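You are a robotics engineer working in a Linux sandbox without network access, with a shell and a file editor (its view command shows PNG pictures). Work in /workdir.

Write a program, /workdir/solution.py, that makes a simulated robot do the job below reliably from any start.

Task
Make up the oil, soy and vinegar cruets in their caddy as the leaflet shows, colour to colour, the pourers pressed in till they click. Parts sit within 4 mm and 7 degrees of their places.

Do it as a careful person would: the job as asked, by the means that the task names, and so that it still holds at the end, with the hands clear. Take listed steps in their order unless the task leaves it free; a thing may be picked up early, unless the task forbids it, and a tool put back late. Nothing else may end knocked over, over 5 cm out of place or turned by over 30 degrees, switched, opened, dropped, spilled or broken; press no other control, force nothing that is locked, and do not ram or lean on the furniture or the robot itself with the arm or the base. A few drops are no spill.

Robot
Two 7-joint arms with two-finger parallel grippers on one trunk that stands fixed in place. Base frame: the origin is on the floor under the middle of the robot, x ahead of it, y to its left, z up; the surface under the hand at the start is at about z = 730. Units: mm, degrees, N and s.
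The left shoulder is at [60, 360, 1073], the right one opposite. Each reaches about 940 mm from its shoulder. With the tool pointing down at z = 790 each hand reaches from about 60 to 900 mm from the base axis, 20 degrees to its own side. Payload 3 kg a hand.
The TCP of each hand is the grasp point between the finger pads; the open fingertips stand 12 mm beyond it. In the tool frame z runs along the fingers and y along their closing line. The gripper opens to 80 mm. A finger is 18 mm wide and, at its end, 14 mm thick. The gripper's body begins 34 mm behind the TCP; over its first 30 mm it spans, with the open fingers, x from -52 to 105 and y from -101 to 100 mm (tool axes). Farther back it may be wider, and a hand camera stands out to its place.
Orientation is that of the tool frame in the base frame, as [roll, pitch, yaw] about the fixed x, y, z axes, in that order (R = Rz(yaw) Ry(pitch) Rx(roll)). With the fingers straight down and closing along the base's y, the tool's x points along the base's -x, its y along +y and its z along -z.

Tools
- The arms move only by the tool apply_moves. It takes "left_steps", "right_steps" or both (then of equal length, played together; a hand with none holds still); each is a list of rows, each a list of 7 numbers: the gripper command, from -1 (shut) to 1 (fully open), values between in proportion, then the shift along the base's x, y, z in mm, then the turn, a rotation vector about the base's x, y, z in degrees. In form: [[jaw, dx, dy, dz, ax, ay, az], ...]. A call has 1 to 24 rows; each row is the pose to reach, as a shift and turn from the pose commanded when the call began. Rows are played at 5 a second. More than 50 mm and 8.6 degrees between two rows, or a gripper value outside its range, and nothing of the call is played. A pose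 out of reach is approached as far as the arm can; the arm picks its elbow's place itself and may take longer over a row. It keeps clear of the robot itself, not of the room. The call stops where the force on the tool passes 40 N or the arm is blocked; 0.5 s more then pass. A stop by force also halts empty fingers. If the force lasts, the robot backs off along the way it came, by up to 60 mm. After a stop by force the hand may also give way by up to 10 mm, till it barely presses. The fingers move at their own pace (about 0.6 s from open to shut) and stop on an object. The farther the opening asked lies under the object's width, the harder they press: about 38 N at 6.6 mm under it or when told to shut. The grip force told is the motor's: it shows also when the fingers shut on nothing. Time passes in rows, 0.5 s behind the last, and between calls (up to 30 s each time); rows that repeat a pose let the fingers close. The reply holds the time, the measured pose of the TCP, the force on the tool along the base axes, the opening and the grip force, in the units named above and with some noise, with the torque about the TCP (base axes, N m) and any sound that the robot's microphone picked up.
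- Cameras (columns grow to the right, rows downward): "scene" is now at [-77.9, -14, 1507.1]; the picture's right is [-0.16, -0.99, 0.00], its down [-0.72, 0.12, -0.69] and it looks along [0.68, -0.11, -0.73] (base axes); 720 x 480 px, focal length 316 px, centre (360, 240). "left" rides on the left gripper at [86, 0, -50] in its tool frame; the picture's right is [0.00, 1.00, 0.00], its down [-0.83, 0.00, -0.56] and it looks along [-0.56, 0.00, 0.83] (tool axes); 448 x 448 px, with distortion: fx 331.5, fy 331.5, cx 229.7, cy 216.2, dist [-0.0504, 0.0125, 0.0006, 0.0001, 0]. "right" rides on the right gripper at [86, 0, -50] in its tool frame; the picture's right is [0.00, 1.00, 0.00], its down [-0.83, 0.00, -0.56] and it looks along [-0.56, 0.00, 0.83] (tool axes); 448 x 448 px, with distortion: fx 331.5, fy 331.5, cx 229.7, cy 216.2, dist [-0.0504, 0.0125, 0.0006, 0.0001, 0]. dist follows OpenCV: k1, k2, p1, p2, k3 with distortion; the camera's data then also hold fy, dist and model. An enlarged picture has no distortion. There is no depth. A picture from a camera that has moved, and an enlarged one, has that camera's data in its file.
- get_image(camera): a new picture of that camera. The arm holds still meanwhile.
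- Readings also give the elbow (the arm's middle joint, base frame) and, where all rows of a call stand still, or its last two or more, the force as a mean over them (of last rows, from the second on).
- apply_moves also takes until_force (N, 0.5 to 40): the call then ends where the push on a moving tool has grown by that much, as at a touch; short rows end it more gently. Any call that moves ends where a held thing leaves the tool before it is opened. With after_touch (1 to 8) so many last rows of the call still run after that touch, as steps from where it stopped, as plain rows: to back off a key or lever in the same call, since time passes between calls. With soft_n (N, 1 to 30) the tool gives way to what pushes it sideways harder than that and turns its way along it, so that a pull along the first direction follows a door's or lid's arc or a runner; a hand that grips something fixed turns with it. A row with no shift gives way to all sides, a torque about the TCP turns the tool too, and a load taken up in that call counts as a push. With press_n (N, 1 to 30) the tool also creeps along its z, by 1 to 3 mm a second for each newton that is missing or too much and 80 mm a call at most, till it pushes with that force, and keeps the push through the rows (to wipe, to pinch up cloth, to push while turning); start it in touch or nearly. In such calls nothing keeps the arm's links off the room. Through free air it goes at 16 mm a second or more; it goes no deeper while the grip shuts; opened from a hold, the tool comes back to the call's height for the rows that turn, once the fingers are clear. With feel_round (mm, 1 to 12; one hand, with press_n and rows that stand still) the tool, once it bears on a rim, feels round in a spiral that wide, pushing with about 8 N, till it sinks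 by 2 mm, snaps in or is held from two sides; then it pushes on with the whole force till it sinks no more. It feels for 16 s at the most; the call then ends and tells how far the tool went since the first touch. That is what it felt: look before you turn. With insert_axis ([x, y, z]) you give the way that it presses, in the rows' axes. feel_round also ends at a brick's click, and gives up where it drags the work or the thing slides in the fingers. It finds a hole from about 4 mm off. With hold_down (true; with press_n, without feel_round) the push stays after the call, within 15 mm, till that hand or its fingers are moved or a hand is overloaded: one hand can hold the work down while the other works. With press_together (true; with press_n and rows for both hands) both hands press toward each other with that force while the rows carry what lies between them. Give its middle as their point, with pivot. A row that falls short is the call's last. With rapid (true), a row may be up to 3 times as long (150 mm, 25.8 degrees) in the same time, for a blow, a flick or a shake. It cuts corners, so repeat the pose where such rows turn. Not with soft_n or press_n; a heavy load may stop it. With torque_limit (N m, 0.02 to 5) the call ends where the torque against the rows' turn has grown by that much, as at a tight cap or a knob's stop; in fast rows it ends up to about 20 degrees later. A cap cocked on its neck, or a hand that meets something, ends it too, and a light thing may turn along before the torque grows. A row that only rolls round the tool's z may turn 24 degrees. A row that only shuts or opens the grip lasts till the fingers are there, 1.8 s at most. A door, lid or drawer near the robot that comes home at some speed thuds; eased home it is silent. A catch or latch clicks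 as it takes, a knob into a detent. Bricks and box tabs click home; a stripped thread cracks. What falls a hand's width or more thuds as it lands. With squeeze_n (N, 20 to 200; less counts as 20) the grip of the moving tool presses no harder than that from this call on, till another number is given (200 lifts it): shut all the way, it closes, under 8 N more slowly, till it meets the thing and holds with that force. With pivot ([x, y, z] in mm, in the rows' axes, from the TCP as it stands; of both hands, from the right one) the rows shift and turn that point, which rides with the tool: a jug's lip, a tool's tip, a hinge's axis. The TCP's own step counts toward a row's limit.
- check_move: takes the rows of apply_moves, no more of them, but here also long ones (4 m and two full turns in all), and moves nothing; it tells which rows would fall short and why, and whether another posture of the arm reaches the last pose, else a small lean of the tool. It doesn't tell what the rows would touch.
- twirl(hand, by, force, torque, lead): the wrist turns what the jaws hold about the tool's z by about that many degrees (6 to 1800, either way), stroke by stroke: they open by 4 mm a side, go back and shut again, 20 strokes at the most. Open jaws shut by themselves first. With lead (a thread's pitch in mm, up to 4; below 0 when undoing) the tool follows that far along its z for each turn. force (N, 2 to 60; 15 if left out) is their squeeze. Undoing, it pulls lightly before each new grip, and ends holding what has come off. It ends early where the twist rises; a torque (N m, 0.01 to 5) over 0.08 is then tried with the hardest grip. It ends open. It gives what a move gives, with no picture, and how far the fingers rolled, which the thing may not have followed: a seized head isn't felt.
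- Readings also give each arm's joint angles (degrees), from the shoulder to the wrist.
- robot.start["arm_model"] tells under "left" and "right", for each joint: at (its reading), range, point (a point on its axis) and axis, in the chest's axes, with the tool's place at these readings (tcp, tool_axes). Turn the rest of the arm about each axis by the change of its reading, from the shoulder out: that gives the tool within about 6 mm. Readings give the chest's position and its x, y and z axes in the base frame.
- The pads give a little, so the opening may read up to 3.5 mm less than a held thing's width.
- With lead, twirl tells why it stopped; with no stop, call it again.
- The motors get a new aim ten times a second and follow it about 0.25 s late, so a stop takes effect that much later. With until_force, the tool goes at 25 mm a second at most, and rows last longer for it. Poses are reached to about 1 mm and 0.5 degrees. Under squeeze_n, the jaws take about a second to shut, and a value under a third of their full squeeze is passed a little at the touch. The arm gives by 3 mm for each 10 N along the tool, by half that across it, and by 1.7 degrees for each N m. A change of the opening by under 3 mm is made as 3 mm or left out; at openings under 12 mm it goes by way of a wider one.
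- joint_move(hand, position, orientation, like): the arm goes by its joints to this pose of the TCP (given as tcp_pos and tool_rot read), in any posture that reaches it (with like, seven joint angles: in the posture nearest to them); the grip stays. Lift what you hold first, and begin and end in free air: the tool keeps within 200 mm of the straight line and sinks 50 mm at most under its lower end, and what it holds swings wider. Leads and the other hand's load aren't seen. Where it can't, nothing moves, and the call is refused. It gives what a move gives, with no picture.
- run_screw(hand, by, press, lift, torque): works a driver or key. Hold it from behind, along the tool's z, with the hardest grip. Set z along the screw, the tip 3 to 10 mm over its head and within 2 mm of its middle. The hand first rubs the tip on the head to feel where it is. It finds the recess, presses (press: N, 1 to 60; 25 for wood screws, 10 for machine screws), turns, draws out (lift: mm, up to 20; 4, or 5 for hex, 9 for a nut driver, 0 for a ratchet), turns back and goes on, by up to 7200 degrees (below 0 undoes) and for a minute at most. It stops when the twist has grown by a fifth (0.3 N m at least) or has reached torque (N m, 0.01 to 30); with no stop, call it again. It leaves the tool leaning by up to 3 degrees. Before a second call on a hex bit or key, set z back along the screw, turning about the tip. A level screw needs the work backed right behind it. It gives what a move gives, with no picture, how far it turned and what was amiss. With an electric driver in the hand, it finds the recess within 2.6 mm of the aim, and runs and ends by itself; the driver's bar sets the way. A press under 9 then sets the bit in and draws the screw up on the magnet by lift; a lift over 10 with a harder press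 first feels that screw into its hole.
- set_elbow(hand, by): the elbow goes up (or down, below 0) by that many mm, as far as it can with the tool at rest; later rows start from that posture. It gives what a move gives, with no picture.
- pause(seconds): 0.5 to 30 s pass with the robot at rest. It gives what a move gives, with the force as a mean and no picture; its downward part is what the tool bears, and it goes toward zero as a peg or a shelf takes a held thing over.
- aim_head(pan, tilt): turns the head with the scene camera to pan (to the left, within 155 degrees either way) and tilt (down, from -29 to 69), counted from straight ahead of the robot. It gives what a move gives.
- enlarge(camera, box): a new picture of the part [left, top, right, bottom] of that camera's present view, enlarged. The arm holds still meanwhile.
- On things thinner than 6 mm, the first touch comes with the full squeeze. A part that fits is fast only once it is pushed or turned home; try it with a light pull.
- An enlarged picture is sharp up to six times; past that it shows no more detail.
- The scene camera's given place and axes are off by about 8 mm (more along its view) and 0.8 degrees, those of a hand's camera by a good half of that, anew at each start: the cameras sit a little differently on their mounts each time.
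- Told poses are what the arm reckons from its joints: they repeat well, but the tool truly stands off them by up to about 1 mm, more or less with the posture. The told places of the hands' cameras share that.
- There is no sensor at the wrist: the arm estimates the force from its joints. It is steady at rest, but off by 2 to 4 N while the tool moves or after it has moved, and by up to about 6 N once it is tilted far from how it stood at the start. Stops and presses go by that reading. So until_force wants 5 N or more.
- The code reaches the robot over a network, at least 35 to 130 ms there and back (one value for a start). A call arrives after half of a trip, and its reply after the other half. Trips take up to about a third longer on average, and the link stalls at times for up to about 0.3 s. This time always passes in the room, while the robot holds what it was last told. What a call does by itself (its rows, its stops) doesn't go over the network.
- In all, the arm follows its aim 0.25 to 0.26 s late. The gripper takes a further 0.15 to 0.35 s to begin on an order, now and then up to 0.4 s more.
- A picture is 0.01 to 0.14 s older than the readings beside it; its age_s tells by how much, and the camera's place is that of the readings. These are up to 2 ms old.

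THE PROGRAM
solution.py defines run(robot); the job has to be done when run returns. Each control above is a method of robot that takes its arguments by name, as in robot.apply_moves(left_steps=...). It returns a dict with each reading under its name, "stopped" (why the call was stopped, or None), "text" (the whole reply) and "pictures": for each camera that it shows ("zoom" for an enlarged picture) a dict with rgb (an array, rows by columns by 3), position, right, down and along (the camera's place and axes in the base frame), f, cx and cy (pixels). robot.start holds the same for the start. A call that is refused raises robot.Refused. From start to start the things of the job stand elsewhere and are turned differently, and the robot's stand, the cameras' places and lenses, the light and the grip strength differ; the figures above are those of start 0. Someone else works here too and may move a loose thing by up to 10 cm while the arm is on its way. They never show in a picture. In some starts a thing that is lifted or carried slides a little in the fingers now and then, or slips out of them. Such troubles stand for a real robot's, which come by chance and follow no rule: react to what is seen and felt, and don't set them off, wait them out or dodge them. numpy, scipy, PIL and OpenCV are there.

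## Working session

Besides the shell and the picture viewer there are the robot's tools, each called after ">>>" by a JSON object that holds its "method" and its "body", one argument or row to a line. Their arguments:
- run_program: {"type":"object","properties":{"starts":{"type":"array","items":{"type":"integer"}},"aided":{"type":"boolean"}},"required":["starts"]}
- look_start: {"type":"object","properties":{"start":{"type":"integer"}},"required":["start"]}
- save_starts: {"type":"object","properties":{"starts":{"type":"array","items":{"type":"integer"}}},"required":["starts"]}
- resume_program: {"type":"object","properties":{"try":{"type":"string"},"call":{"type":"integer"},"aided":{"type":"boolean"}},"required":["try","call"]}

Start 0 reads:
t: 0.0
left_tcp_pos: [499.1, 192.2, 1041.2]
left_tool_rot: [-180.0, -0.1, 179.9]
left_wrist_force: [0.0, 0.0, 0.0]
left_wrist_torque: [0.0, 0.0, 0.0]
left_width: 80.0
left_grip_force: 0.0
left_joint angles: [14.7, -11.2, 6.1, 135.8, 1.5, 55.5, 19.7]
left_elbow: [76.0, 347.0, 1399.2]
right_tcp_pos: [607.1, -229.7, 1071.6]
right_tool_rot: [-180.0, 0.0, -179.9]
right_wrist_force: [0.0, 0.0, 0.0]
right_wrist_torque: [0.0, 0.0, 0.0]
right_width: 80.0
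right_grip_force: 0.1
right_joint angles: [8.6, 2.5, 4.8, 115.4, -0.2, 62.1, 13.4]
right_elbow: [154.2, -338.9, 1385.1]
chest position: [-0.0, 0.1, 1073.0]
chest axes: [[1.0, 0.0004, 0.0], [-0.0004, 1.0, 0.0], [0.0, 0.0, 1.0]]
head pan, tilt: [-9.2, 46.6]
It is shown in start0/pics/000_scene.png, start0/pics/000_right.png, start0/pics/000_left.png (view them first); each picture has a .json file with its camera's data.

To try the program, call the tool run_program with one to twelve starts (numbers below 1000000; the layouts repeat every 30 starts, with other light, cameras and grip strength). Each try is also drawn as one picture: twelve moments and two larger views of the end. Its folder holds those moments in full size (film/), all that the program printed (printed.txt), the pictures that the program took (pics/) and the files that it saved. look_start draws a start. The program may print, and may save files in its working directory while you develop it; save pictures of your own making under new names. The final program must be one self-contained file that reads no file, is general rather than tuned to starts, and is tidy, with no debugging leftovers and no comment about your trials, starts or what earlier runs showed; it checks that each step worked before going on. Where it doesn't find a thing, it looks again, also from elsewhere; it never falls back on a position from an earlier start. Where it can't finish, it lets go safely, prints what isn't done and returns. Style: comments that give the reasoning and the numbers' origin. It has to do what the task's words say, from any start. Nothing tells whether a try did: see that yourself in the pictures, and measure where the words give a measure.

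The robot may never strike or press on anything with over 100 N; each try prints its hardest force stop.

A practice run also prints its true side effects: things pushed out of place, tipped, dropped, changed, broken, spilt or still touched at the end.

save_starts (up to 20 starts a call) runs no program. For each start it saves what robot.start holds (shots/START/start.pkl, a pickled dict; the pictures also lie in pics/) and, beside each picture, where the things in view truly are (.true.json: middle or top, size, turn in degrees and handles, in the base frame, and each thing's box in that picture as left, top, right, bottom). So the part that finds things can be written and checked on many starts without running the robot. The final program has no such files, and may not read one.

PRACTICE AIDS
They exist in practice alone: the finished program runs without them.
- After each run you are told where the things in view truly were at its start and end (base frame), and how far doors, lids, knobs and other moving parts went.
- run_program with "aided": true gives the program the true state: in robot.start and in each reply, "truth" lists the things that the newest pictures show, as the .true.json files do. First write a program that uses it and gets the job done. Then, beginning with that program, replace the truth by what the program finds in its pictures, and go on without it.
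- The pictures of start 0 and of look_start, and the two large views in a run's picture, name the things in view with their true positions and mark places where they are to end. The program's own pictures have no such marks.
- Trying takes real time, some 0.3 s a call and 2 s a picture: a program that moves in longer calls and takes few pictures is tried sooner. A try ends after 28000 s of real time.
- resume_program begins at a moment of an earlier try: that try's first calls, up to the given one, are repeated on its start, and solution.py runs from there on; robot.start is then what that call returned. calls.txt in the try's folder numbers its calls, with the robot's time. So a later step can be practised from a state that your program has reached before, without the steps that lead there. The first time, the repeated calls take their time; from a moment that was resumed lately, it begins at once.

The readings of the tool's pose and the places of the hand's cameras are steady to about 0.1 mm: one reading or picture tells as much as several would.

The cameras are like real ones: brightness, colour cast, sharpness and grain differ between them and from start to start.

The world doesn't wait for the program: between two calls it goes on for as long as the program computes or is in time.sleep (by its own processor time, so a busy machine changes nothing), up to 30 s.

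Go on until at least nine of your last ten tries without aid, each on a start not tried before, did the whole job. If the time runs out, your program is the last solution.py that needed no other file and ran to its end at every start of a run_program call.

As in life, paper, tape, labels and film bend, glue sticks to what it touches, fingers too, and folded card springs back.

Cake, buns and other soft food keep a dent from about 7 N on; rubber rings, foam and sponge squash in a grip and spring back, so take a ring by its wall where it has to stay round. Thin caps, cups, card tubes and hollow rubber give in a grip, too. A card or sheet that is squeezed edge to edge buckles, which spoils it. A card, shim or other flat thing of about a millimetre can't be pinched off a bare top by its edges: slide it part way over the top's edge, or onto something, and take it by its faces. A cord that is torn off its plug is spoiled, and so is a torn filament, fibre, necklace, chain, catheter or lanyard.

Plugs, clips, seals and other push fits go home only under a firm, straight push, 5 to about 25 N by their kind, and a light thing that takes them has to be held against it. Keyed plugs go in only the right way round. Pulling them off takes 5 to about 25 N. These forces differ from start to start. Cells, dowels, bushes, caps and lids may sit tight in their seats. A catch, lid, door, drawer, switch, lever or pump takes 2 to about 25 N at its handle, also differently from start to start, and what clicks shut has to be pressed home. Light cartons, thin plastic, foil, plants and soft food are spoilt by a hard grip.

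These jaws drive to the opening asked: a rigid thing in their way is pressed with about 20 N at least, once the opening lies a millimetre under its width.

```bash
cd /workdir; ls -laR . | head -50; cat start0/pics/*.json; nproc; free -g; python3 -c "import cv2, scipy, numpy; print(cv2.__version__, scipy.__version__, numpy.__version__)"
```

```text
.:
total 16
drwxr-xr-x  4 agent agent 4096 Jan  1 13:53 .
drwxr-xr-x 22 root  root  4096 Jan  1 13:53 ..
drwxr-xr-x  2 agent agent 4096 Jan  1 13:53 pics
drwxr-xr-x  3 agent agent 4096 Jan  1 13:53 start0

./pics:
total 8
drwxr-xr-x 2 agent agent 4096 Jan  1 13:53 .
drwxr-xr-x 4 agent agent 4096 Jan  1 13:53 ..

./start0:
total 12
drwxr-xr-x 3 agent agent 4096 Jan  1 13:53 .
drwxr-xr-x 4 agent agent 4096 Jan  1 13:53 ..
drwxr-xr-x 2 agent agent 4096 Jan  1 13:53 pics

./start0/pics:
total 976
drwxr-xr-x 2 agent agent   4096 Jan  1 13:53 .
drwxr-xr-x 3 agent agent   4096 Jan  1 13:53 ..
-rw-r--r-- 1 agent agent    271 Jan  1  1970 000_left.json
-rw-r--r-- 1 agent agent 233154 Jan  1  1970 000_left.png
-rw-r--r-- 1 agent agent    271 Jan  1  1970 000_right.json
-rw-r--r-- 1 agent agent 261113 Jan  1  1970 000_right.png
-rw-r--r-- 1 agent agent    196 Jan  1  1970 000_scene.json
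-rw-r--r-- 1 agent agent 480491 Jan  1  1970 000_scene.png
{"position": [412.0, 192.8, 1091.6], "right": [0.0027, 1.0, 0.0006], "down": [0.8287, -0.0026, 0.5598], "along": [0.5598, -0.001, -0.8287], "f": 331.5, "cx": 229.7, "cy": 216.2, "fy": 331.5, "dist": [-0.0504, 0.0125, 0.0006, 0.0001, 0], "model": "radial", "age_s": 0.026}{"position": [520.2, -229.5, 1121.3], "right": [-0.0009, 1.0, 0.0006], "down": [0.8274, 0.0005, 0.5616], "along": [0.5616, 0.001, -0.8274], "f": 331.5, "cx": 229.7, "cy": 216.2, "fy": 331.5, "dist": [-0.0504, 0.0125, 0.0006, 0.0001, 0], "model": "radial", "age_s": 0.044}{"position": [-77.9, -14.0, 1507.1], "right": [-0.1595, -0.9872, 0.0], "down": [-0.7173, 0.1159, -0.6871], "along": [0.6783, -0.1096, -0.7266], "f": 316.1, "cx": 360.0, "cy": 240.0, "age_s": 0.04}2
               total        used        free      shared  buff/cache   available
Mem:               3           0           3           0           0           3
Swap:              0           0           0
4.12.0 1.16.1 2.3.5
```

View /workdir/start0/pics/000_scene.png

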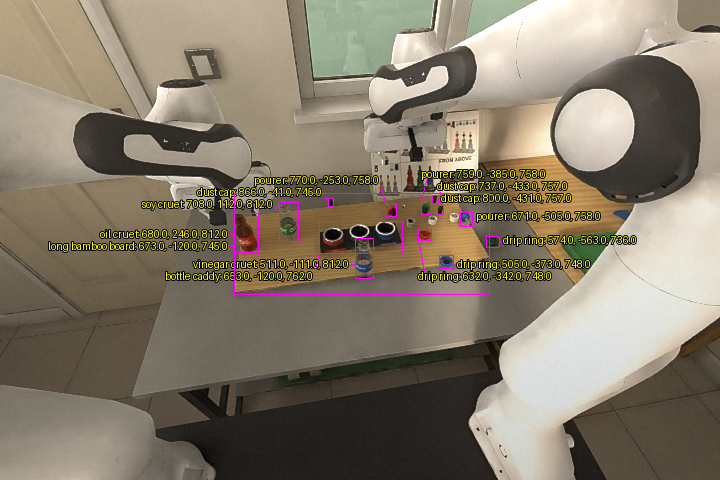

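View /workdir/start0/pics/000_right.png

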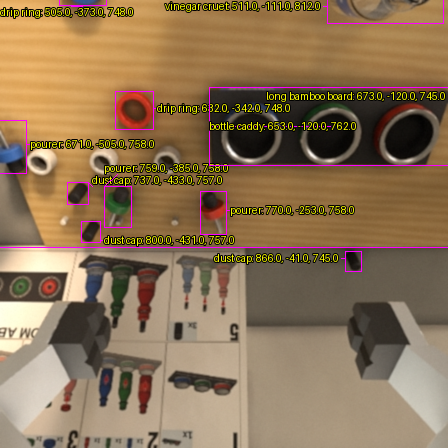

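View /workdir/start0/pics/000_left.png

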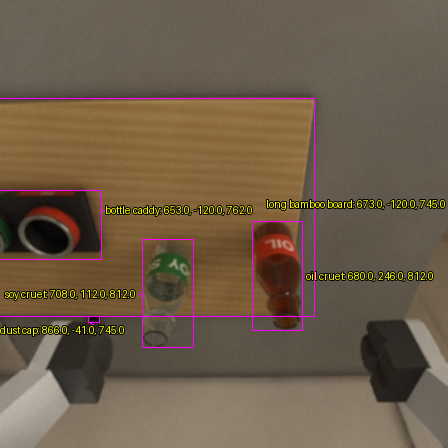

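>>> {"method": "save_starts", "body": {
  "starts": [0,1,2,3,4,5,6,7,8,9,10,11,12,13,14,15,16,17,18,19]
}}

```text
shots/0: start.pkl, pics/000_scene.true.json, pics/000_right.true.json, pics/000_left.true.json
shots/1: start.pkl, pics/000_scene.true.json, pics/000_right.true.json, pics/000_left.true.json
shots/2: start.pkl, pics/000_scene.true.json, pics/000_right.true.json, pics/000_left.true.json
shots/3: start.pkl, pics/000_scene.true.json, pics/000_right.true.json, pics/000_left.true.json
shots/4: start.pkl, pics/000_scene.true.json, pics/000_right.true.json, pics/000_left.true.json
shots/5: start.pkl, pics/000_scene.true.json, pics/000_right.true.json, pics/000_left.true.json
shots/6: start.pkl, pics/000_scene.true.json, pics/000_right.true.json, pics/000_left.true.json
shots/7: start.pkl, pics/000_scene.true.json, pics/000_right.true.json, pics/000_left.true.json
shots/8: start.pkl, pics/000_scene.true.json, pics/000_right.true.json, pics/000_left.true.json
shots/9: start.pkl, pics/000_scene.true.json, pics/000_right.true.json, pics/000_left.true.json
shots/10: start.pkl, pics/000_scene.true.json, pics/000_right.true.json, pics/000_left.true.json
shots/11: start.pkl, pics/000_scene.true.json, pics/000_right.true.json, pics/000_left.true.json
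shots/12: start.pkl, pics/000_scene.true.json, pics/000_right.true.json, pics/000_left.true.json
shots/13: start.pkl, pics/000_scene.true.json, pics/000_right.true.json, pics/000_left.true.json
shots/14: start.pkl, pics/000_scene.true.json, pics/000_right.true.json, pics/000_left.true.json
shots/15: start.pkl, pics/000_scene.true.json, pics/000_right.true.json, pics/000_left.true.json
shots/16: start.pkl, pics/000_scene.true.json, pics/000_right.true.json, pics/000_left.true.json
shots/17: start.pkl, pics/000_scene.true.json, pics/000_right.true.json, pics/000_left.true.json
shots/18: start.pkl, pics/000_scene.true.json, pics/000_right.true.json, pics/000_left.true.json
shots/19: start.pkl, pics/000_scene.true.json, pics/000_right.true.json, pics/000_left.true.json
```

>>> {"method": "look_start", "body": {
  "start": 1
}}

```text
t: 0.0
left_tcp_pos: [616.6, 290.7, 1057.9]
left_tool_rot: [180.0, 0.0, -179.9]
left_wrist_force: [0.0, 0.0, 0.0]
left_wrist_torque: [0.0, 0.0, 0.0]
left_width: 80.1
left_grip_force: 0.0
left_joint angles: [3.9, 3.0, 3.3, 116.9, -0.2, 60.1, 7.3]
left_elbow: [158.2, 348.9, 1384.2]
right_tcp_pos: [536.0, -159.7, 989.9]
right_tool_rot: [-180.0, 0.0, -179.9]
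right_wrist_force: [0.0, 0.0, 0.0]
right_wrist_torque: [0.0, 0.0, 0.0]
right_width: 80.1
right_grip_force: 0.0
right_joint angles: [17.4, 0.5, 5.4, 130.7, -0.1, 48.8, 22.8]
right_elbow: [139.0, -327.0, 1388.0]
chest position: [0.1, 0.1, 1072.9]
chest axes: [[1.0, 0.0004, 0.0], [-0.0004, 1.0, 0.0], [0.0, 0.0, 1.0]]
head pan, tilt: [-3.2, 43.2]
pictures: runs/002_start1/pics/000_scene.png, runs/002_start1/pics/000_right.png, runs/002_start1/pics/000_left.png
```

>>> {"method": "save_starts", "body": {
  "starts": [20,21,22,23,24,25,26,27,28,29]
}}

```text
shots/20: start.pkl, pics/000_scene.true.json, pics/000_right.true.json, pics/000_left.true.json
shots/21: start.pkl, pics/000_scene.true.json, pics/000_right.true.json, pics/000_left.true.json
shots/22: start.pkl, pics/000_scene.true.json, pics/000_right.true.json, pics/000_left.true.json
shots/23: start.pkl, pics/000_scene.true.json, pics/000_right.true.json, pics/000_left.true.json
shots/24: start.pkl, pics/000_scene.true.json, pics/000_right.true.json, pics/000_left.true.json
shots/25: start.pkl, pics/000_scene.true.json, pics/000_right.true.json, pics/000_left.true.json
shots/26: start.pkl, pics/000_scene.true.json, pics/000_right.true.json, pics/000_left.true.json
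shots/27: start.pkl, pics/000_scene.true.json, pics/000_right.true.json, pics/000_left.true.json
shots/28: start.pkl, pics/000_scene.true.json, pics/000_right.true.json, pics/000_left.true.json
shots/29: start.pkl, pics/000_scene.true.json, pics/000_right.true.json, pics/000_left.true.json
```

```bash
cd /workdir; cat shots/0/pics/000_scene.true.json; echo; python3 -c "
import pickle
d=pickle.load(open('shots/0/start.pkl','rb'))
for k,v in d.items():
    if k=='pictures':
        for c,p in v.items(): print(c,{a:(b if a!='rgb' else b.shape) for a,b in p.items()})
    else: print(k,repr(v))
"
```

```text
{"time_s": 0.0, "things": [{"name": "oil cruet", "centre": [680.0, 246.0, 812.0], "size": [52.0, 52.0, 140.0], "yaw": 144.0, "tilt": 0, "foot_top_z": [742.0, 882.0], "box": [234, 213, 258, 252]}, {"name": "drip ring", "centre": [632.0, -342.0, 748.0], "size": [41.0, 41.0, 12.0], "yaw": -77.0, "tilt": 0, "foot_top_z": [742.0, 754.0], "box": [418, 229, 431, 240]}, {"name": "dust cap", "centre": [866.0, -41.0, 745.0], "size": [17.0, 17.0, 31.0], "yaw": 12.0, "tilt": 0, "foot_top_z": [730.0, 761.0], "box": [328, 198, 333, 206]}, {"name": "soy cruet", "centre": [708.0, 112.0, 812.0], "size": [52.0, 52.0, 140.0], "yaw": -147.0, "tilt": 0, "foot_top_z": [742.0, 882.0], "box": [279, 202, 298, 241]}, {"name": "drip ring", "centre": [574.0, -563.0, 736.0], "size": [41.0, 41.0, 12.0], "yaw": -165.0, "tilt": 0, "foot_top_z": [730.0, 742.0], "box": [486, 236, 499, 247]}, {"name": "dust cap", "centre": [800.0, -431.0, 757.0], "size": [17.0, 17.0, 31.0], "yaw": 66.0, "tilt": 0, "foot_top_z": [742.0, 773.0], "box": [432, 195, 437, 203]}, {"name": "vinegar cruet", "centre": [511.0, -111.0, 812.0], "size": [52.0, 52.0, 140.0], "yaw": 104.0, "tilt": 0, "foot_top_z": [742.0, 882.0], "box":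 [355, 238, 373, 278]}, {"name": "drip ring", "centre": [505.0, -373.0, 748.0], "size": [41.0, 41.0, 12.0], "yaw": 159.0, "tilt": 0, "foot_top_z": [742.0, 754.0], "box": [439, 255, 453, 268]}, {"name": "dust cap", "centre": [737.0, -433.0, 757.0], "size": [17.0, 17.0, 31.0], "yaw": -75.0, "tilt": 0, "foot_top_z": [742.0, 773.0], "box": [437, 205, 443, 214]}, {"name": "pourer", "centre": [770.0, -253.0, 758.0], "size": [33.0, 33.0, 64.0], "yaw": -165.0, "tilt": 90, "foot_top_z": [742.0, 775.0], "box": [385, 203, 396, 216]}, {"name": "pourer", "centre": [759.0, -385.0, 758.0], "size": [33.0, 33.0, 64.0], "yaw": 152.0, "tilt": 90, "foot_top_z": [742.0, 775.0], "box": [421, 201, 431, 214]}, {"name": "pourer", "centre": [671.0, -505.0, 758.0], "size": [33.0, 33.0, 64.0], "yaw": 6.0, "tilt": 90, "foot_top_z": [742.0, 775.0], "box": [460, 212, 472, 226]}, {"name": "bottle caddy", "centre": [653.0, -120.0, 762.0], "size": [270.0, 90.0, 40.0], "yaw": -90.0, "tilt": 0, "foot_top_z": [742.0, 782.0], "box": [319, 221, 402, 253]}, {"name": "long bamboo board", "centre": [673.0, -120.0, 745.0], "size": [800.0, 340.0, 31.0], "yaw": -90.0, "tilt": 0, "foot_top_z": [730.0, 761.0], "box": [234, 193, 489, 294]}]}
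stopped None
text 't: 0.0\nleft_tcp_pos: [499.1, 192.2, 1041.2]\nleft_tool_rot: [-180.0, -0.1, 179.9]\nleft_wrist_force: [0.0, 0.0, 0.0]\nleft_wrist_torque: [0.0, 0.0, 0.0]\nleft_width: 80.0\nleft_grip_force: 0.0\nleft_joint angles: [14.7, -11.2, 6.1, 135.8, 1.5, 55.5, 19.7]\nleft_elbow: [76.0, 347.0, 1399.2]\nright_tcp_pos: [607.1, -229.7, 1071.6]\nright_tool_rot: [-180.0, 0.0, -179.9]\nright_wrist_force: [0.0, 0.0, 0.0]\nright_wrist_torque: [0.0, 0.0, 0.0]\nright_width: 80.0\nright_grip_force: 0.1\nright_joint angles: [8.6, 2.5, 4.8, 115.4, -0.2, 62.1, 13.4]\nright_elbow: [154.2, -338.9, 1385.1]\nchest position: [-0.0, 0.1, 1073.0]\nchest axes: [[1.0, 0.0004, 0.0], [-0.0004, 1.0, 0.0], [0.0, 0.0, 1.0]]\nhead pan, tilt: [-9.2, 46.6]'
t 0.0
left_tcp_pos [499.1, 192.2, 1041.2]
left_tool_rot [-180.0, -0.1, 179.9]
left_wrist_force [0.0, 0.0, 0.0]
left_wrist_torque [0.0, 0.0, 0.0]
left_width 80.0
left_grip_force 0.0
left_joint angles [14.7, -11.2, 6.1, 135.8, 1.5, 55.5, 19.7]
left_elbow [76.0, 347.0, 1399.2]
right_tcp_pos [607.1, -229.7, 1071.6]
right_tool_rot [-180.0, 0.0, -179.9]
right_wrist_force [0.0, 0.0, 0.0]
right_wrist_torque [0.0, 0.0, 0.0]
right_width 80.0
right_grip_force 0.1
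right_joint angles [8.6, 2.5, 4.8, 115.4, -0.2, 62.1, 13.4]
right_elbow [154.2, -338.9, 1385.1]
chest position [-0.0, 0.1, 1073.0]
chest axes [[1.0, 0.0004, 0.0], [-0.0004, 1.0, 0.0], [0.0, 0.0, 1.0]]
head pan, tilt [-9.2, 46.6]
scene {'position': array([ -77.9,  -14. , 1507.1]), 'right': array([-0.1595, -0.9872,  0.    ]), 'down': array([-0.7173,  0.1159, -0.6871]), 'along': array([ 0.6783, -0.1096, -0.7266]), 'f': 316.1, 'cx': 360.0, 'cy': 240.0, 'age_s': 0.04, 'rgb': (480, 720, 3)}
right {'position': array([ 520.2, -229.5, 1121.3]), 'right': array([-9.e-04,  1.e+00,  6.e-04]), 'down': array([8.274e-01, 5.000e-04, 5.616e-01]), 'along': array([ 0.5616,  0.001 , -0.8274]), 'f': 331.5, 'cx': 229.7, 'cy': 216.2, 'fy': 331.5, 'dist': array([-0.0504,  0.0125,  0.0006,  0.0001,  0.    ]), 'model': 'radial', 'age_s': 0.044, 'rgb': (448, 448, 3)}
left {'position': array([ 412. ,  192.8, 1091.6]), 'right': array([2.7e-03, 1.0e+00, 6.0e-04]), 'down': array([ 0.8287, -0.0026,  0.5598]), 'along': array([ 0.5598, -0.001 , -0.8287]), 'f': 331.5, 'cx': 229.7, 'cy': 216.2, 'fy': 331.5, 'dist': array([-0.0504,  0.0125,  0.0006,  0.0001,  0.    ]), 'model': 'radial', 'age_s': 0.026, 'rgb': (448, 448, 3)}
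arm_model {'left': {'at': [14.65, -11.24, 6.11, 135.84, 1.46, 55.47, 19.71], 'range': [[-164.0, 164.0], [-99.0, 99.0], [-164.0, 164.0], [6.0, 174.0], [-164.0, 164.0], [-33.0, 179.0], [-209.0, 119.0]], 'point': [[60.0, 360.0, 0.0], [60.0, 360.0, 0.0], [0.4, 375.6, 309.9], [76.0, 346.7, 325.9], [416.6, 221.7, 175.4], [416.6, 221.7, 175.4], [499.2, 191.9, 68.2]], 'axis': [[0.0, 0.0, -1.0], [0.253, 0.9675, 0.0], [0.1885, -0.0493, -0.9808], [0.3526, 0.9355, 0.0208], [-0.7738, 0.279, 0.5687], [0.339, 0.9408, -0.0003], [0.0022, -0.0005, 1.0]], 'slides': [False, False, False, False, False, False, False], 'tcp': [498.9, 192.0, -31.8], 'tool_axes': [[-1.0, 0.0018, 0.0022], [0.0018, 1.0, 0.0005], [-0.0022, 0.0005, -1.0]]}, 'right': {'at': [8.61, 2.51, 4.82, 115.37, -0.21, 62.13, 13.42], 'range': [[-164.0, 164.0], [-99.0, 99.0], [-164.0, 164.0], [6.0, 174.0], [-164.0, 164.0], [-33.0, 179.0], [-209.0, 119.0]], 'point': [[60.0, -360.0, 0.0], [60.0, -360.0, 0.0], [73.7, -357.9, 315.7], [153.9, -338.8, 312.1], [521.5, -250.6, 205.5], [521.5, -250.6, 205.5], [607.0, -230.0, 98.5]], 'axis': [[0.0, 0.0, 1.0], [-0.1497, 0.9887, 0.0], [0.0433, 0.0066, 0.999], [-0.2322, 0.9727, 0.0037], [0.8594, 0.2069, -0.4675], [-0.2338, 0.9723, 0.0005], [-0.0002, 0.0004, -1.0]], 'slides': [False, False, False, False, False, False, False], 'tcp': [607.0, -230.0, -1.5], 'tool_axes': [[-1.0, -0.0018, 0.0002], [-0.0018, 1.0, 0.0004], [-0.0002, 0.0004, -1.0]]}}
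```

View /workdir/runs/002_start1/pics/000_scene.png

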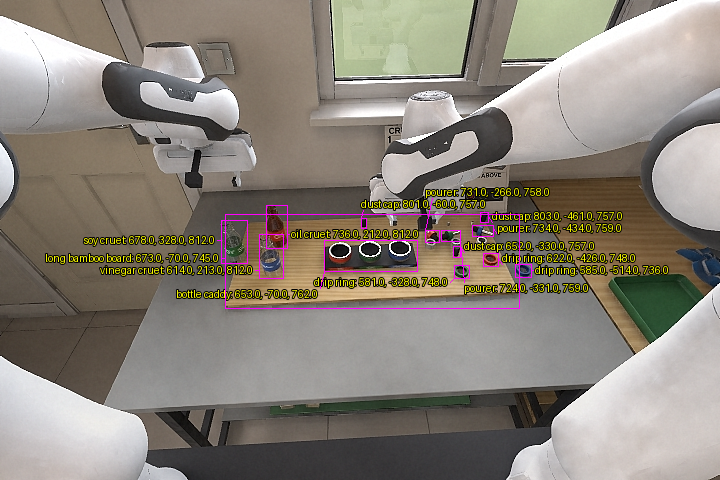

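```bash
cd /workdir; cat > tab.py <<'E'
import json,pickle,glob
for s in range(30):
    th={}
    for c in ['scene','left','right']:
        for t in json.load(open(f'shots/{s}/pics/000_{c}.true.json'))['things']:
            th[(t['name'],tuple(t['centre']))]=t
    d=pickle.load(open(f'shots/{s}/start.pkl','rb'))
    print('==',s,d['left_tcp_pos'],d['right_tcp_pos'],d['head pan, tilt'],d['pictures']['scene']['position'],d['chest position'])
    by={}
    for k,t in sorted(th.items()):
        by.setdefault(t['name'],[]).append('(%d %d %d y%d t%d)'%(*t['centre'],t['yaw'],t['tilt']))
    for k,v in by.items(): print('  ',k[:8],*v, end=';')
    print()
E
python3 tab.py
cat > solution.py <<'E'
import numpy as np
def run(robot):
    # raise hands and move aside
    l=np.array(robot.start['left_tcp_pos']); r=np.array(robot.start['right_tcp_pos'])
    tl=np.array([350,450,1100.]); tr=np.array([350,-560,1100.])
    n=12
    L=[[1,*((tl-l)*(i+1)/n),0,0,0] for i in range(n)]
    R=[[1,*((tr-r)*(i+1)/n),0,0,0] for i in range(n)]
    o=robot.apply_moves(left_steps=L,right_steps=R)
    print(o['text']); print(o['pictures'].keys())
    o=robot.aim_head(pan=-9,tilt=40)
    print(o['text']); print(o['pictures'].keys())
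    o=robot.get_image(camera='scene')
    print(o['text']); print(o['pictures'].keys())
    for b in ([365,130,495,240],[370,130,440,200],[420,130,490,200],[370,180,440,250],[420,180,490,250],[370,220,510,320],[220,220,420,340]):
        o=robot.enlarge(camera='scene',box=b)
        print(o['text']); print({k:{a:(b if a!='rgb' else b.shape) for a,b in p.items()} for k,p in o['pictures'].items()})
E
```

```text
== 0 [499.1, 192.2, 1041.2] [607.1, -229.7, 1071.6] [-9.2, 46.6] [ -77.9  -14.  1507.1] [-0.0, 0.1, 1073.0]
   bottle c (653 -120 762 y-90 t0);   drip rin (505 -373 748 y159 t0) (574 -563 736 y-165 t0) (632 -342 748 y-77 t0);   dust cap (737 -433 757 y-75 t0) (800 -431 757 y66 t0) (866 -41 745 y12 t0);   long bam (673 -120 745 y-90 t0);   oil crue (680 246 812 y144 t0);   pourer (671 -505 758 y6 t90) (759 -385 758 y152 t90) (770 -253 758 y-165 t90);   soy crue (708 112 812 y-147 t0);   vinegar  (511 -111 812 y104 t0);
== 1 [616.6, 290.7, 1057.9] [536.0, -159.7, 989.9] [-3.2, 43.2] [ -73.8   -5.  1512.5] [0.1, 0.1, 1072.9]
   bottle c (653 -70 762 y-90 t0);   drip rin (581 -328 748 y-46 t0) (585 -514 736 y143 t0) (622 -426 748 y-68 t0);   dust cap (652 -330 757 y-104 t0) (801 -60 757 y80 t0) (803 -461 757 y76 t0);   long bam (673 -70 745 y-90 t0);   oil crue (736 212 812 y-177 t0);   pourer (724 -331 759 y18 t90) (731 -266 758 y119 t90) (734 -434 759 y-31 t90);   soy crue (678 328 812 y117 t0);   vinegar  (614 213 812 y126 t0);
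== 2 [578.7, 292.9, 1020.1] [576.9, -190.2, 1093.8] [-5.7, 46.3] [ -76.9   -8.8 1507.7] [-0.0, 0.1, 1072.8]
   bottle c (653 -120 762 y-90 t0);   drip rin (494 -373 744 y-135 t26) (557 -132 748 y-148 t0) (579 -462 748 y145 t0);   dust cap (734 -174 757 y-153 t0) (772 -498 757 y-176 t0) (821 -448 757 y-32 t0);   long bam (673 -120 745 y-90 t0);   oil crue (752 194 812 y92 t0);   pourer (674 -441 758 y93 t90) (712 -512 758 y34 t90) (883 -210 751 y-164 t65);   soy crue (664 229 812 y97 t0);   vinegar  (565 115 812 y-178 t0);
== 3 [484.5, 201.9, 1025.4] [617.8, -300.5, 1073.0] [-8.6, 45.6] [ -76.7  -13.1 1508.8] [0.2, -0.2, 1072.9]
   bottle c (653 -120 762 y-90 t0);   cruet le (943 -420 863 y-90 t0);   drip rin (506 -133 748 y109 t0) (518 -453 748 y156 t0) (556 -527 745 y-82 t29);   dust cap (735 -356 757 y21 t0) (763 -418 757 y170 t0) (854 -21 745 y148 t0);   long bam (673 -120 745 y-90 t0);   oil crue (645 165 812 y147 t0);   pourer (676 -525 746 y-167 t89) (701 -422 758 y179 t90) (804 -175 758 y-117 t90);   soy crue (744 163 812 y-147 t0);   vinegar  (540 -64 812 y170 t0);
== 4 [517.4, 455.4, 1004.5] [443.2, -530.2, 1074.2] [11.4, 44.0] [ -74.2   18.1 1509.3] [0.1, 0.1, 1072.9]
   drip rin (545 90 745 y-131 t28) (564 -227 748 y64 t0) (639 -281 748 y-50 t0);   dust cap (804 -288 757 y-79 t0) (854 160 757 y-26 t0) (866 -329 745 y36 t0);   green tr (473 -685 745 y-90 t0);   oil crue (804 406 812 y85 t0);   pourer (714 -177 758 y78 t90) (785 -216 758 y112 t90) (859 76 758 y6 t90);   soy crue (717 371 812 y-70 t0);   vinegar  (573 325 812 y32 t0);
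== 5 [558.4, 406.5, 1074.5] [542.9, -95.1, 1056.4] [2.6, 46.7] [ -77.     3.9 1507. ] [0.1, 0.1, 1073.0]
   bottle c (653 30 762 y-90 t0);   drip rin (511 -373 744 y13 t26) (536 -148 748 y-23 t0) (580 -363 748 y-31 t0);   dust cap (720 -241 757 y83 t0) (774 -27 757 y-35 t0) (819 -244 757 y-90 t0);   long bam (673 30 745 y-90 t0);   oil crue (728 426 812 y-90 t0);   pourer (649 -329 759 y136 t90) (669 -222 758 y-28 t90) (875 -8 746 y-68 t95);   soy crue (782 282 812 y-106 t0);   vinegar  (555 189 812 y123 t0);
== 6 [468.0, 318.3, 1085.3] [634.2, -226.1, 992.2] [-5.7, 44.9] [ -75.2   -9.  1509.5] [0.0, -0.2, 1073.0]
   bottle c (703 -70 762 y-90 t0);   cruet le (993 -370 863 y-90 t0);   drip rin (575 -348 748 y-66 t0) (584 -238 748 y71 t0) (603 -418 748 y36 t0);   dust cap (722 -360 757 y-66 t0) (770 -424 757 y104 t0) (800 -260 757 y-113 t0);   long bam (723 -70 745 y-90 t0);   oil crue (852 276 812 y21 t0);   pourer (717 -576 747 y90 t90) (808 -88 758 y146 t90) (821 -533 747 y139 t90);   soy crue (778 418 756 y2 t90);   vinegar  (603 75 812 y134 t0);
== 7 [531.8, 310.3, 1043.7] [581.7, -170.8, 1063.5] [-11.2, 45.8] [ -77.6  -17.1 1508.4] [0.0, -0.2, 1073.2]
   bottle c (653 -120 762 y-90 t0);   drip rin (497 -384 746 y-137 t31) (539 -80 748 y18 t0) (559 -474 748 y57 t0);   dust cap (725 -200 757 y-90 t0) (756 -394 757 y-124 t0) (823 -389 757 y93 t0);   long bam (673 -120 745 y-90 t0);   oil crue (823 200 812 y-145 t0);   pourer (670 -538 746 y-12 t90) (728 -503 758 y89 t90) (749 -81 758 y-88 t90);   soy crue (730 157 812 y146 t0);   vinegar  (591 107 812 y-100 t0);
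== 8 [502.7, 373.0, 1046.9] [482.6, -47.2, 1030.6] [-0.2, 43.5] [-7.3900e+01 -4.0000e-01  1.5119e+03] [-0.1, -0.1, 1073.1]
   bottle c (703 30 762 y-90 t0);   drip rin (556 -254 748 y-36 t0) (571 134 748 y-127 t0) (578 -343 748 y-117 t0);   dust cap (702 -388 738 y-180 t90) (774 -212 757 y114 t0) (800 77 757 y132 t0);   long bam (723 30 745 y-90 t0);   oil crue (791 420 812 y-170 t0);   pourer (695 -293 759 y125 t90) (708 -148 759 y-67 t90) (834 -108 759 y-119 t90);   soy crue (753 269 812 y78 t0);   vinegar  (647 358 812 y71 t0);
== 9 [554.3, 102.2, 1044.4] [514.1, -363.8, 1012.0] [-17.5, 49.8] [ -83.9  -25.3 1502.5] [0.1, 0.1, 1072.9]
   bottle c (653 -220 762 y-90 t0);   drip rin (531 -567 748 y24 t0) (538 -658 736 y90 t0) (563 -110 748 y-134 t0);   dust cap (716 -575 757 y22 t0) (726 -519 757 y142 t0) (761 -441 757 y-44 t0);   long bam (673 -220 745 y-90 t0);   oil crue (729 146 812 y-177 t0);   pourer (658 -498 758 y65 t90) (714 -700 751 y133 t65) (906 -274 747 y172 t90);   soy crue (645 -21 812 y114 t0);   vinegar  (404 -75 756 y-87 t90);
== 10 [583.6, 370.8, 1058.4] [520.2, -103.7, 989.9] [-0.6, 45.2] [-7.5500e+01 -1.0000e+00  1.5093e+03] [-0.0, 0.1, 1072.9]
   bottle c (653 -70 762 y-90 t0);   drip rin (510 -327 748 y99 t0) (556 -108 748 y150 t0) (580 -441 748 y29 t0);   dust cap (740 -331 757 y-98 t0) (746 -385 757 y173 t0) (796 -197 757 y-10 t0);   long bam (673 -70 745 y-90 t0);   oil crue (695 293 812 y-164 t0);   pourer (662 -317 758 y-146 t90) (757 -446 758 y-3 t90) (873 -56 746 y-101 t90);   soy crue (755 194 812 y153 t0);   vinegar  (513 54 812 y103 t0);
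== 11 [629.4, 178.9, 1014.3] [570.2, -250.4, 1018.4] [-9.9, 48.4] [ -79.8  -14.7 1504.5] [0.0, 0.1, 1073.1]
   bottle c (653 -120 762 y-90 t0);   drip rin (522 -308 748 y-167 t0) (531 -374 748 y110 t0) (553 -466 748 y-171 t0);   dust cap (650 -329 757 y-17 t0) (732 -223 757 y-127 t0) (792 -511 757 y-90 t0);   long bam (673 -120 745 y-90 t0);   oil crue (938 194 755 y-91 t91);   pourer (728 -395 758 y-124 t90) (733 -499 758 y26 t90) (744 -326 758 y-114 t90);   soy crue (724 274 812 y62 t0);   vinegar  (416 -276 756 y90 t90);
== 12 [499.4, 425.3, 1085.3] [419.3, -576.9, 1062.2] [-1.8, 45.8] [ -76.1   -2.7 1508.4] [-0.0, 0.0, 1072.8]
   drip rin (508 -238 748 y-165 t0) (544 24 748 y60 t0) (575 -278 748 y-54 t0);   dust cap (764 -323 757 y93 t0) (769 -287 757 y-76 t0) (862 108 738 y93 t90);   green tr (423 -735 745 y-90 t0);   oil crue (682 357 812 y-143 t0);   pourer (655 -316 758 y142 t90) (758 -205 758 y82 t90) (793 105 758 y74 t90);   soy crue (784 279 812 y-19 t0);   vinegar  (517 -56 812 y81 t0);
== 13 [587.8, 166.1, 1068.8] [499.8, -261.3, 1060.9] [-14.9, 45.4] [ -75.9  -23.5 1506.2] [0.0, 0.0, 1073.0]
   bottle c (653 -220 762 y-90 t0);   drip rin (509 -557 748 y53 t0) (555 -404 748 y118 t0) (582 -528 748 y25 t0);   dust cap (674 -585 757 y-12 t0) (760 -234 757 y27 t0) (798 -605 757 y156 t0);   long bam (673 -220 745 y-90 t0);   oil crue (809 61 812 y-121 t0);   pourer (646 -414 758 y-179 t90) (775 -133 758 y-54 t90) (787 -457 758 y-171 t90);   soy crue (668 27 812 y27 t0);   vinegar  (570 34 812 y-114 t0);
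== 14 [611.8, 318.8, 1070.8] [480.0, -71.1, 997.5] [-5.9, 47.7] [ -78.4   -9.  1505.5] [-0.2, -0.1, 1072.9]
   bottle c (653 -20 762 y-90 t0);   drip rin (518 -356 748 y114 t0) (523 -43 748 y-55 t0) (548 -272 748 y115 t0);   dust cap (704 -441 738 y0 t89) (810 -437 745 y179 t0) (812 -93 757 y-17 t0);   long bam (673 -20 745 y-90 t0);   oil crue (743 273 812 y96 t0);   pourer (705 -329 759 y-92 t90) (770 -122 759 y-26 t90) (790 -354 758 y-88 t90);   soy crue (840 368 812 y-139 t0);   vinegar  (505 131 812 y-26 t0);
== 15 [583.9, 339.2, 984.8] [557.6, -232.9, 1015.9] [-8.6, 45.6] [ -76.8  -13.2 1508.8] [0.3, 0.0, 1073.1]
   bottle c (653 -70 762 y-90 t0);   cruet le (943 -370 863 y-90 t0);   drip rin (429 -498 736 y-148 t0) (518 -229 748 y87 t0) (526 -359 748 y83 t0);   dust cap (738 -317 757 y11 t0) (819 -428 757 y-38 t0) (820 73 757 y-165 t0);   long bam (673 -70 745 y-90 t0);   oil crue (800 312 812 y5 t0);   pourer (657 -433 758 y85 t90) (748 -124 758 y87 t90) (767 -367 758 y-12 t90);   soy crue (690 245 812 y138 t0);   vinegar  (534 -41 812 y53 t0);
== 16 [562.2, 332.1, 1069.8] [687.8, -126.5, 1077.1] [-8.1, 47.1] [ -78.2  -12.3 1506.4] [0.1, 0.1, 1073.0]
   bottle c (653 -20 762 y-90 t0);   cruet le (947 -311 863 y-90 t0);   drip rin (498 -58 746 y76 t33) (509 -427 743 y56 t23) (572 -385 748 y2 t0);   dust cap (695 -413 757 y-35 t0) (751 -254 757 y-137 t0) (788 -82 757 y8 t0);   long bam (673 -20 745 y-90 t0);   oil crue (769 256 812 y155 t0);   pourer (646 -333 758 y80 t90) (737 -360 758 y-16 t90) (794 -149 758 y-87 t90);   soy crue (683 305 812 y176 t0);   vinegar  (578 289 812 y100 t0);
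== 17 [554.9, 359.5, 1018.5] [584.7, -216.1, 1042.1] [-10.4, 45.3] [ -77.   -16.  1509.3] [0.1, -0.1, 1072.9]
   bottle c (653 -120 762 y-90 t0);   drip rin (561 -435 748 y-127 t0) (584 -540 742 y89 t18) (612 -356 748 y121 t0);   dust cap (735 -372 757 y154 t0) (748 -142 757 y-40 t0) (792 -509 757 y39 t0);   long bam (673 -120 745 y-90 t0);   oil crue (711 279 812 y159 t0);   pourer (675 -519 759 y-142 t90) (681 -351 759 y102 t90) (790 -82 759 y27 t90);   soy crue (836 143 812 y146 t0);   vinegar  (604 136 812 y-126 t0);
== 18 [513.3, 440.6, 999.3] [598.7, -8.8, 1083.3] [7.8, 45.6] [ -76.7   12.  1508.7] [-0.0, 0.0, 1073.0]
   bottle c (653 80 762 y-90 t0);   drip rin (505 -218 748 y-169 t0) (505 -17 748 y117 t0) (588 -205 748 y22 t0);   dust cap (691 -311 757 y-10 t0) (745 34 757 y69 t0) (764 -205 757 y-67 t0);   long bam (673 80 745 y-90 t0);   oil crue (708 572 756 y-1 t90);   pourer (710 -218 758 y25 t90) (746 -284 758 y-40 t90) (829 74 758 y28 t90);   soy crue (790 379 812 y55 t0);   vinegar  (557 128 812 y-139 t0);
== 19 [545.7, 412.1, 1038.2] [429.8, -559.4, 1074.8] [0.2, 44.5] [-7.4800e+01  3.0000e-01  1.5105e+03] [0.1, -0.1, 1072.9]
   drip rin (522 -303 748 y-87 t0) (551 -415 736 y21 t0) (560 -125 748 y-18 t0);   dust cap (697 -369 757 y-53 t0) (756 -98 757 y92 t0) (803 -287 757 y-40 t0);   green tr (423 -735 745 y-90 t0);   oil crue (839 382 812 y-134 t0);   pourer (725 -254 758 y-167 t90) (730 -195 758 y107 t90) (778 -369 758 y35 t90);   soy crue (691 409 812 y-75 t0);   vinegar  (610 285 812 y-73 t0);
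== 20 [475.3, 462.6, 1036.3] [483.7, -38.6, 1006.2] [-0.6, 45.7] [-7.5900e+01 -1.0000e+00  1.5086e+03] [-0.0, 0.1, 1073.0]
   bottle c (653 30 762 y-90 t0);   drip rin (496 -283 745 y31 t28) (527 124 748 y23 t0) (589 -259 748 y91 t0);   dust cap (703 -297 757 y169 t0) (741 134 757 y-154 t0) (816 -358 757 y-20 t0);   long bam (673 30 745 y-90 t0);   oil crue (728 528 756 y178 t90);   pourer (738 -357 758 y-125 t90) (745 65 758 y65 t90) (757 -213 758 y54 t90);   soy crue (788 298 812 y-67 t0);   vinegar  (636 328 812 y-15 t0);
== 21 [534.5, 290.8, 1048.2] [524.2, -139.7, 1017.9] [-4.2, 45.5] [ -76.    -6.5 1508.8] [0.1, 0.2, 1072.9]
   bottle c (653 -20 762 y-90 t0);   drip rin (522 -322 748 y155 t0) (558 -189 748 y-30 t0) (582 -438 742 y78 t19);   dust cap (677 -397 757 y9 t0) (738 34 757 y-39 t0) (747 -345 757 y139 t0);   long bam (673 -20 745 y-90 t0);   oil crue (825 281 812 y-143 t0);   pourer (651 -213 758 y65 t90) (721 -407 758 y80 t90) (793 -139 758 y1 t90);   soy crue (711 238 812 y158 t0);   vinegar  (547 -18 812 y-139 t0);
== 22 [479.6, 292.4, 1049.6] [619.7, -171.5, 1085.6] [-9.2, 44.7] [ -76.2  -14.2 1510.1] [-0.1, -0.0, 1073.0]
   bottle c (653 -120 762 y-90 t0);   drip rin (514 -518 746 y-60 t31) (520 -98 748 y-31 t0) (588 -390 748 y-90 t0);   dust cap (643 -369 757 y78 t0) (751 -52 757 y96 t0) (764 -545 738 y4 t89);   long bam (673 -120 745 y-90 t0);   oil crue (687 188 812 y73 t0);   pourer (705 -508 758 y166 t90) (735 -161 758 y121 t90) (737 -382 758 y175 t90);   soy crue (823 128 812 y-98 t0);   vinegar  (556 152 812 y91 t0);
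== 23 [557.6, 289.1, 1094.0] [572.9, -247.4, 993.1] [-10.9, 46.0] [ -77.8  -16.6 1508.1] [-0.1, -0.2, 1073.0]
   bottle c (653 -120 762 y-90 t0);   cruet le (943 -420 863 y-90 t0);   drip rin (485 -273 742 y114 t19) (525 -382 748 y-2 t0) (526 -490 748 y-122 t0);   dust cap (644 -494 757 y85 t0) (714 -528 745 y156 t0) (824 -109 757 y-158 t0);   long bam (673 -120 745 y-90 t0);   oil crue (737 199 812 y162 t0);   pourer (798 -359 759 y32 t90) (818 -470 758 y-61 t90) (866 -24 746 y60 t90);   soy crue (786 117 812 y100 t0);   vinegar  (516 55 812 y36 t0);
== 24 [434.6, 368.3, 1005.5] [435.7, -547.5, 1054.7] [1.4, 48.9] [ -79.1    2.1 1503.7] [-0.1, 0.0, 1073.1]
   bottle c (653 80 762 y-90 t0);   drip rin (514 -78 748 y51 t0) (554 -338 742 y-90 t18) (590 -180 748 y7 t0);   dust cap (645 -87 757 y136 t0) (758 -234 757 y-64 t0);   green tr (423 -685 745 y-90 t0);   oil crue (750 409 812 y42 t0);   pourer (669 -280 758 y148 t90) (735 34 758 y148 t90) (738 -331 747 y-39 t90);   soy crue (771 318 812 y49 t0);   vinegar  (405 191 756 y-90 t90);
== 25 [583.5, 339.2, 1084.9] [573.7, -231.4, 1024.2] [-10.8, 45.1] [ -77.   -16.5 1509.5] [-0.0, -0.2, 1072.9]
   bottle c (653 -120 762 y-90 t0);   drip rin (499 -433 746 y-114 t34) (532 -325 748 y93 t0) (572 -539 742 y-122 t18);   dust cap (675 -446 757 y1 t0) (714 -405 757 y30 t0) (768 -339 757 y0 t0);   long bam (673 -120 745 y-90 t0);   oil crue (761 214 812 y-115 t0);   pourer (707 -549 747 y-94 t90) (736 -469 758 y99 t90) (757 -193 758 y136 t90);   soy crue (825 129 812 y48 t0);   vinegar  (638 122 812 y17 t0);
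== 26 [382.1, 354.7, 1043.7] [482.3, -49.5, 985.6] [4.6, 45.2] [ -75.8    7.  1509.3] [-0.0, 0.0, 1073.1]
   bottle c (703 80 762 y-90 t0);   drip rin (555 -258 748 y165 t0) (556 31 748 y128 t0) (638 -294 748 y-33 t0);   dust cap (826 -228 757 y-156 t0) (868 -156 757 y49 t0) (874 105 757 y-173 t0);   long bam (723 80 745 y-90 t0);   oil crue (848 438 812 y-157 t0);   pourer (694 -110 758 y-89 t90) (731 -301 758 y164 t90) (804 133 758 y76 t90);   soy crue (726 327 812 y-15 t0);   vinegar  (558 217 812 y-126 t0);
== 27 [497.5, 376.9, 1089.8] [479.7, -71.6, 1032.9] [-4.8, 44.2] [ -74.9   -7.5 1510.9] [0.0, 0.2, 1073.0]
   bottle c (653 -20 762 y-90 t0);   drip rin (522 -430 744 y97 t25) (556 -370 748 y-13 t0) (638 -207 748 y73 t0);   dust cap (672 -418 757 y-61 t0) (816 -358 757 y-118 t0) (825 -29 757 y34 t0);   long bam (673 -20 745 y-90 t0);   oil crue (745 229 812 y-152 t0);   pourer (718 -278 758 y75 t90) (755 -158 758 y-53 t90) (780 -280 758 y-179 t90);   soy crue (648 327 812 y-5 t0);   vinegar  (561 185 812 y-77 t0);
== 28 [603.9, 129.2, 1043.4] [528.5, -237.3, 1018.0] [-8.3, 45.4] [ -76.6  -12.8 1509.1] [-0.0, 0.1, 1072.9]
   bottle c (653 -220 762 y-90 t0);   drip rin (528 -601 748 y41 t0) (541 -501 748 y153 t0) (621 -419 748 y-91 t0);   dust cap (697 -637 738 y180 t89) (770 -243 757 y-41 t0) (816 -608 757 y-23 t0);   long bam (673 -220 745 y-90 t0);   oil crue (684 286 755 y178 t91);   pourer (730 -548 759 y49 t90) (788 -555 759 y-104 t90) (838 -238 759 y-53 t90);   soy crue (668 86 812 y160 t0);   vinegar  (547 -184 812 y-47 t0);
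== 29 [502.3, 365.3, 1044.0] [520.6, -97.8, 1073.8] [-2.3, 44.8] [ -75.2   -3.6 1509.9] [-0.2, 0.0, 1073.0]
   bottle c (653 -20 762 y-90 t0);   drip rin (508 -404 748 y11 t0) (514 -150 748 y78 t0) (519 -327 748 y-111 t0);   dust cap (654 -273 757 y-178 t0) (756 -349 757 y68 t0) (763 10 757 y149 t0);   long bam (673 -20 745 y-90 t0);   oil crue (750 219 812 y144 t0);   pourer (738 -438 747 y-155 t90) (751 -227 759 y-142 t90) (803 -264 758 y68 t90);   soy crue (938 313 756 y-88 t90);   vinegar  (527 183 812 y45 t0);
```

>>> {"method": "run_program", "body": {
  "starts": [0]
}}

```text
start 0: the program ran to its end; ended at 5 s after 10 calls; force stops 0; side effects: none; picture: runs/004_start0/film.png
truly, at the start (base frame, mm): oil cruet middle [680.0, 246.0, 812.0], turned 144.0 degrees; drip ring middle [632.0, -342.0, 748.0], turned -77.0 degrees; dust cap middle [866.0, -41.0, 745.0], turned 12.0 degrees; soy cruet middle [708.0, 112.0, 812.0], turned -147.0 degrees; drip ring middle [574.0, -563.0, 736.0], turned -165.0 degrees; dust cap middle [800.0, -431.0, 757.0], turned 66.0 degrees; vinegar cruet middle [511.0, -111.0, 812.0], turned 104.0 degrees; drip ring middle [505.0, -373.0, 748.0], turned 159.0 degrees; dust cap middle [737.0, -433.0, 757.0], turned -75.0 degrees; pourer middle [770.0, -253.0, 758.0], turned -165.0 degrees; pourer middle [759.0, -385.0, 758.0], turned 152.0 degrees; pourer middle [671.0, -505.0, 758.0], turned 6.0 degrees; bottle caddy middle [653.0, -120.0, 762.0], turned -90.0 degrees; long bamboo board middle [673.0, -120.0, 745.0], turned -90.0 degrees
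truly, at the end (base frame, mm): oil cruet middle [680.0, 246.0, 812.0], turned 144.0 degrees; drip ring middle [632.0, -342.0, 748.0], turned -77.0 degrees; dust cap middle [866.0, -41.0, 745.0], turned 12.0 degrees; soy cruet middle [708.0, 112.0, 812.0], turned -147.0 degrees; drip ring middle [574.0, -563.0, 736.0], turned -165.0 degrees; dust cap middle [800.0, -431.0, 757.0], turned 66.0 degrees; vinegar cruet middle [511.0, -111.0, 812.0], turned 104.0 degrees; drip ring middle [505.0, -373.0, 748.0], turned 159.0 degrees; dust cap middle [737.0, -433.0, 757.0], turned -75.0 degrees; pourer middle [770.0, -253.0, 758.0], turned -165.0 degrees; pourer middle [759.0, -385.0, 758.0], turned 152.0 degrees; pourer middle [671.0, -505.0, 758.0], turned 6.0 degrees
ht_width: 80.0
right_grip_force: 0.1
right_joint angles: [-11.9, -39.1, -19.8, 148.6, -13.2, 69.3, -22.8]
right_elbow: [-82.0, -359.0, 1367.1]
chest position: [-0.0, 0.1, 1073.0]
chest axes: [[1.0, 0.0, 0.0], [0.0, 1.0, 0.0], [0.0, 0.0, 1.0]]
head pan, tilt: [-8.9, 40.0]
dict_keys([])
taken
dict_keys(['scene'])
4.36 times; it has an f, cx and cy of its own
{'zoom': {'position': array([ -72.1,  -14.5, 1517.5]), 'right': array([-0.1556, -0.9878,  0.    ]), 'down': array([-0.6354,  0.1001, -0.7657]), 'along': array([ 0.7564, -0.1191, -0.6432]), 'f': 1379.4, 'cx': 54.5, 'cy': 480.0, 'age_s': 0.022, 'rgb': (480, 720, 3)}}
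6.86 times; it has an f, cx and cy of its own
{'zoom': {'position': array([ -72.1,  -14.4, 1517.5]), 'right': array([-0.1556, -0.9878,  0.    ]), 'down': array([-0.6353,  0.1001, -0.7657]), 'along': array([ 0.7564, -0.1191, -0.6432]), 'f': 2167.7, 'cx': 51.4, 'cy': 754.3, 'age_s': 0.025, 'rgb': (480, 720, 3)}}
6.86 times; it has an f, cx and cy of its own
{'zoom': {'position': array([ -72.1,  -14.4, 1517.5]), 'right': array([-0.1556, -0.9878,  0.    ]), 'down': array([-0.6353,  0.1001, -0.7657]), 'along': array([ 0.7564, -0.1191, -0.6432]), 'f': 2167.7, 'cx': -291.4, 'cy': 754.3, 'age_s': 0.018, 'rgb': (480, 720, 3)}}
6.86 times; it has an f, cx and cy of its own
{'zoom': {'position': array([ -72.1,  -14.5, 1517.5]), 'right': array([-0.1556, -0.9878,  0.    ]), 'down': array([-0.6353,  0.1001, -0.7657]), 'along': array([ 0.7564, -0.1191, -0.6432]), 'f': 2167.7, 'cx': 51.4, 'cy': 411.4, 'age_s': 0.044, 'rgb': (480, 720, 3)}}
6.86 times; it has an f, cx and cy of its own
{'zoom': {'position': array([ -72.1,  -14.5, 1517.5]), 'right': array([-0.1556, -0.9878,  0.    ]), 'down': array([-0.6353,  0.1001, -0.7657]), 'along': array([ 0.7564, -0.1191, -0.6432]), 'f': 2167.7, 'cx': -291.4, 'cy': 411.4, 'age_s': 0.037, 'rgb': (480, 720, 3)}}
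4.80 times; it has an f, cx and cy of its own
{'zoom': {'position': array([ -72.1,  -14.4, 1517.5]), 'right': array([-0.1556, -0.9878,  0.    ]), 'down': array([-0.6353,  0.1001, -0.7657]), 'along': array([ 0.7564, -0.1191, -0.6432]), 'f': 1517.4, 'cx': -24.0, 'cy': 96.0, 'age_s': 0.03, 'rgb': (480, 720, 3)}}
3.60 times; it has an f, cx and cy of its own
{'zoom': {'position': array([ -72.1,  -14.4, 1517.5]), 'right': array([-0.1556, -0.9878,  0.    ]), 'down': array([-0.6353,  0.1001, -0.7657]), 'along': array([ 0.7564, -0.1191, -0.6432]), 'f': 1138.0, 'cx': 504.0, 'cy': 96.0, 'age_s': 0.023, 'rgb': (480, 720, 3)}}
```

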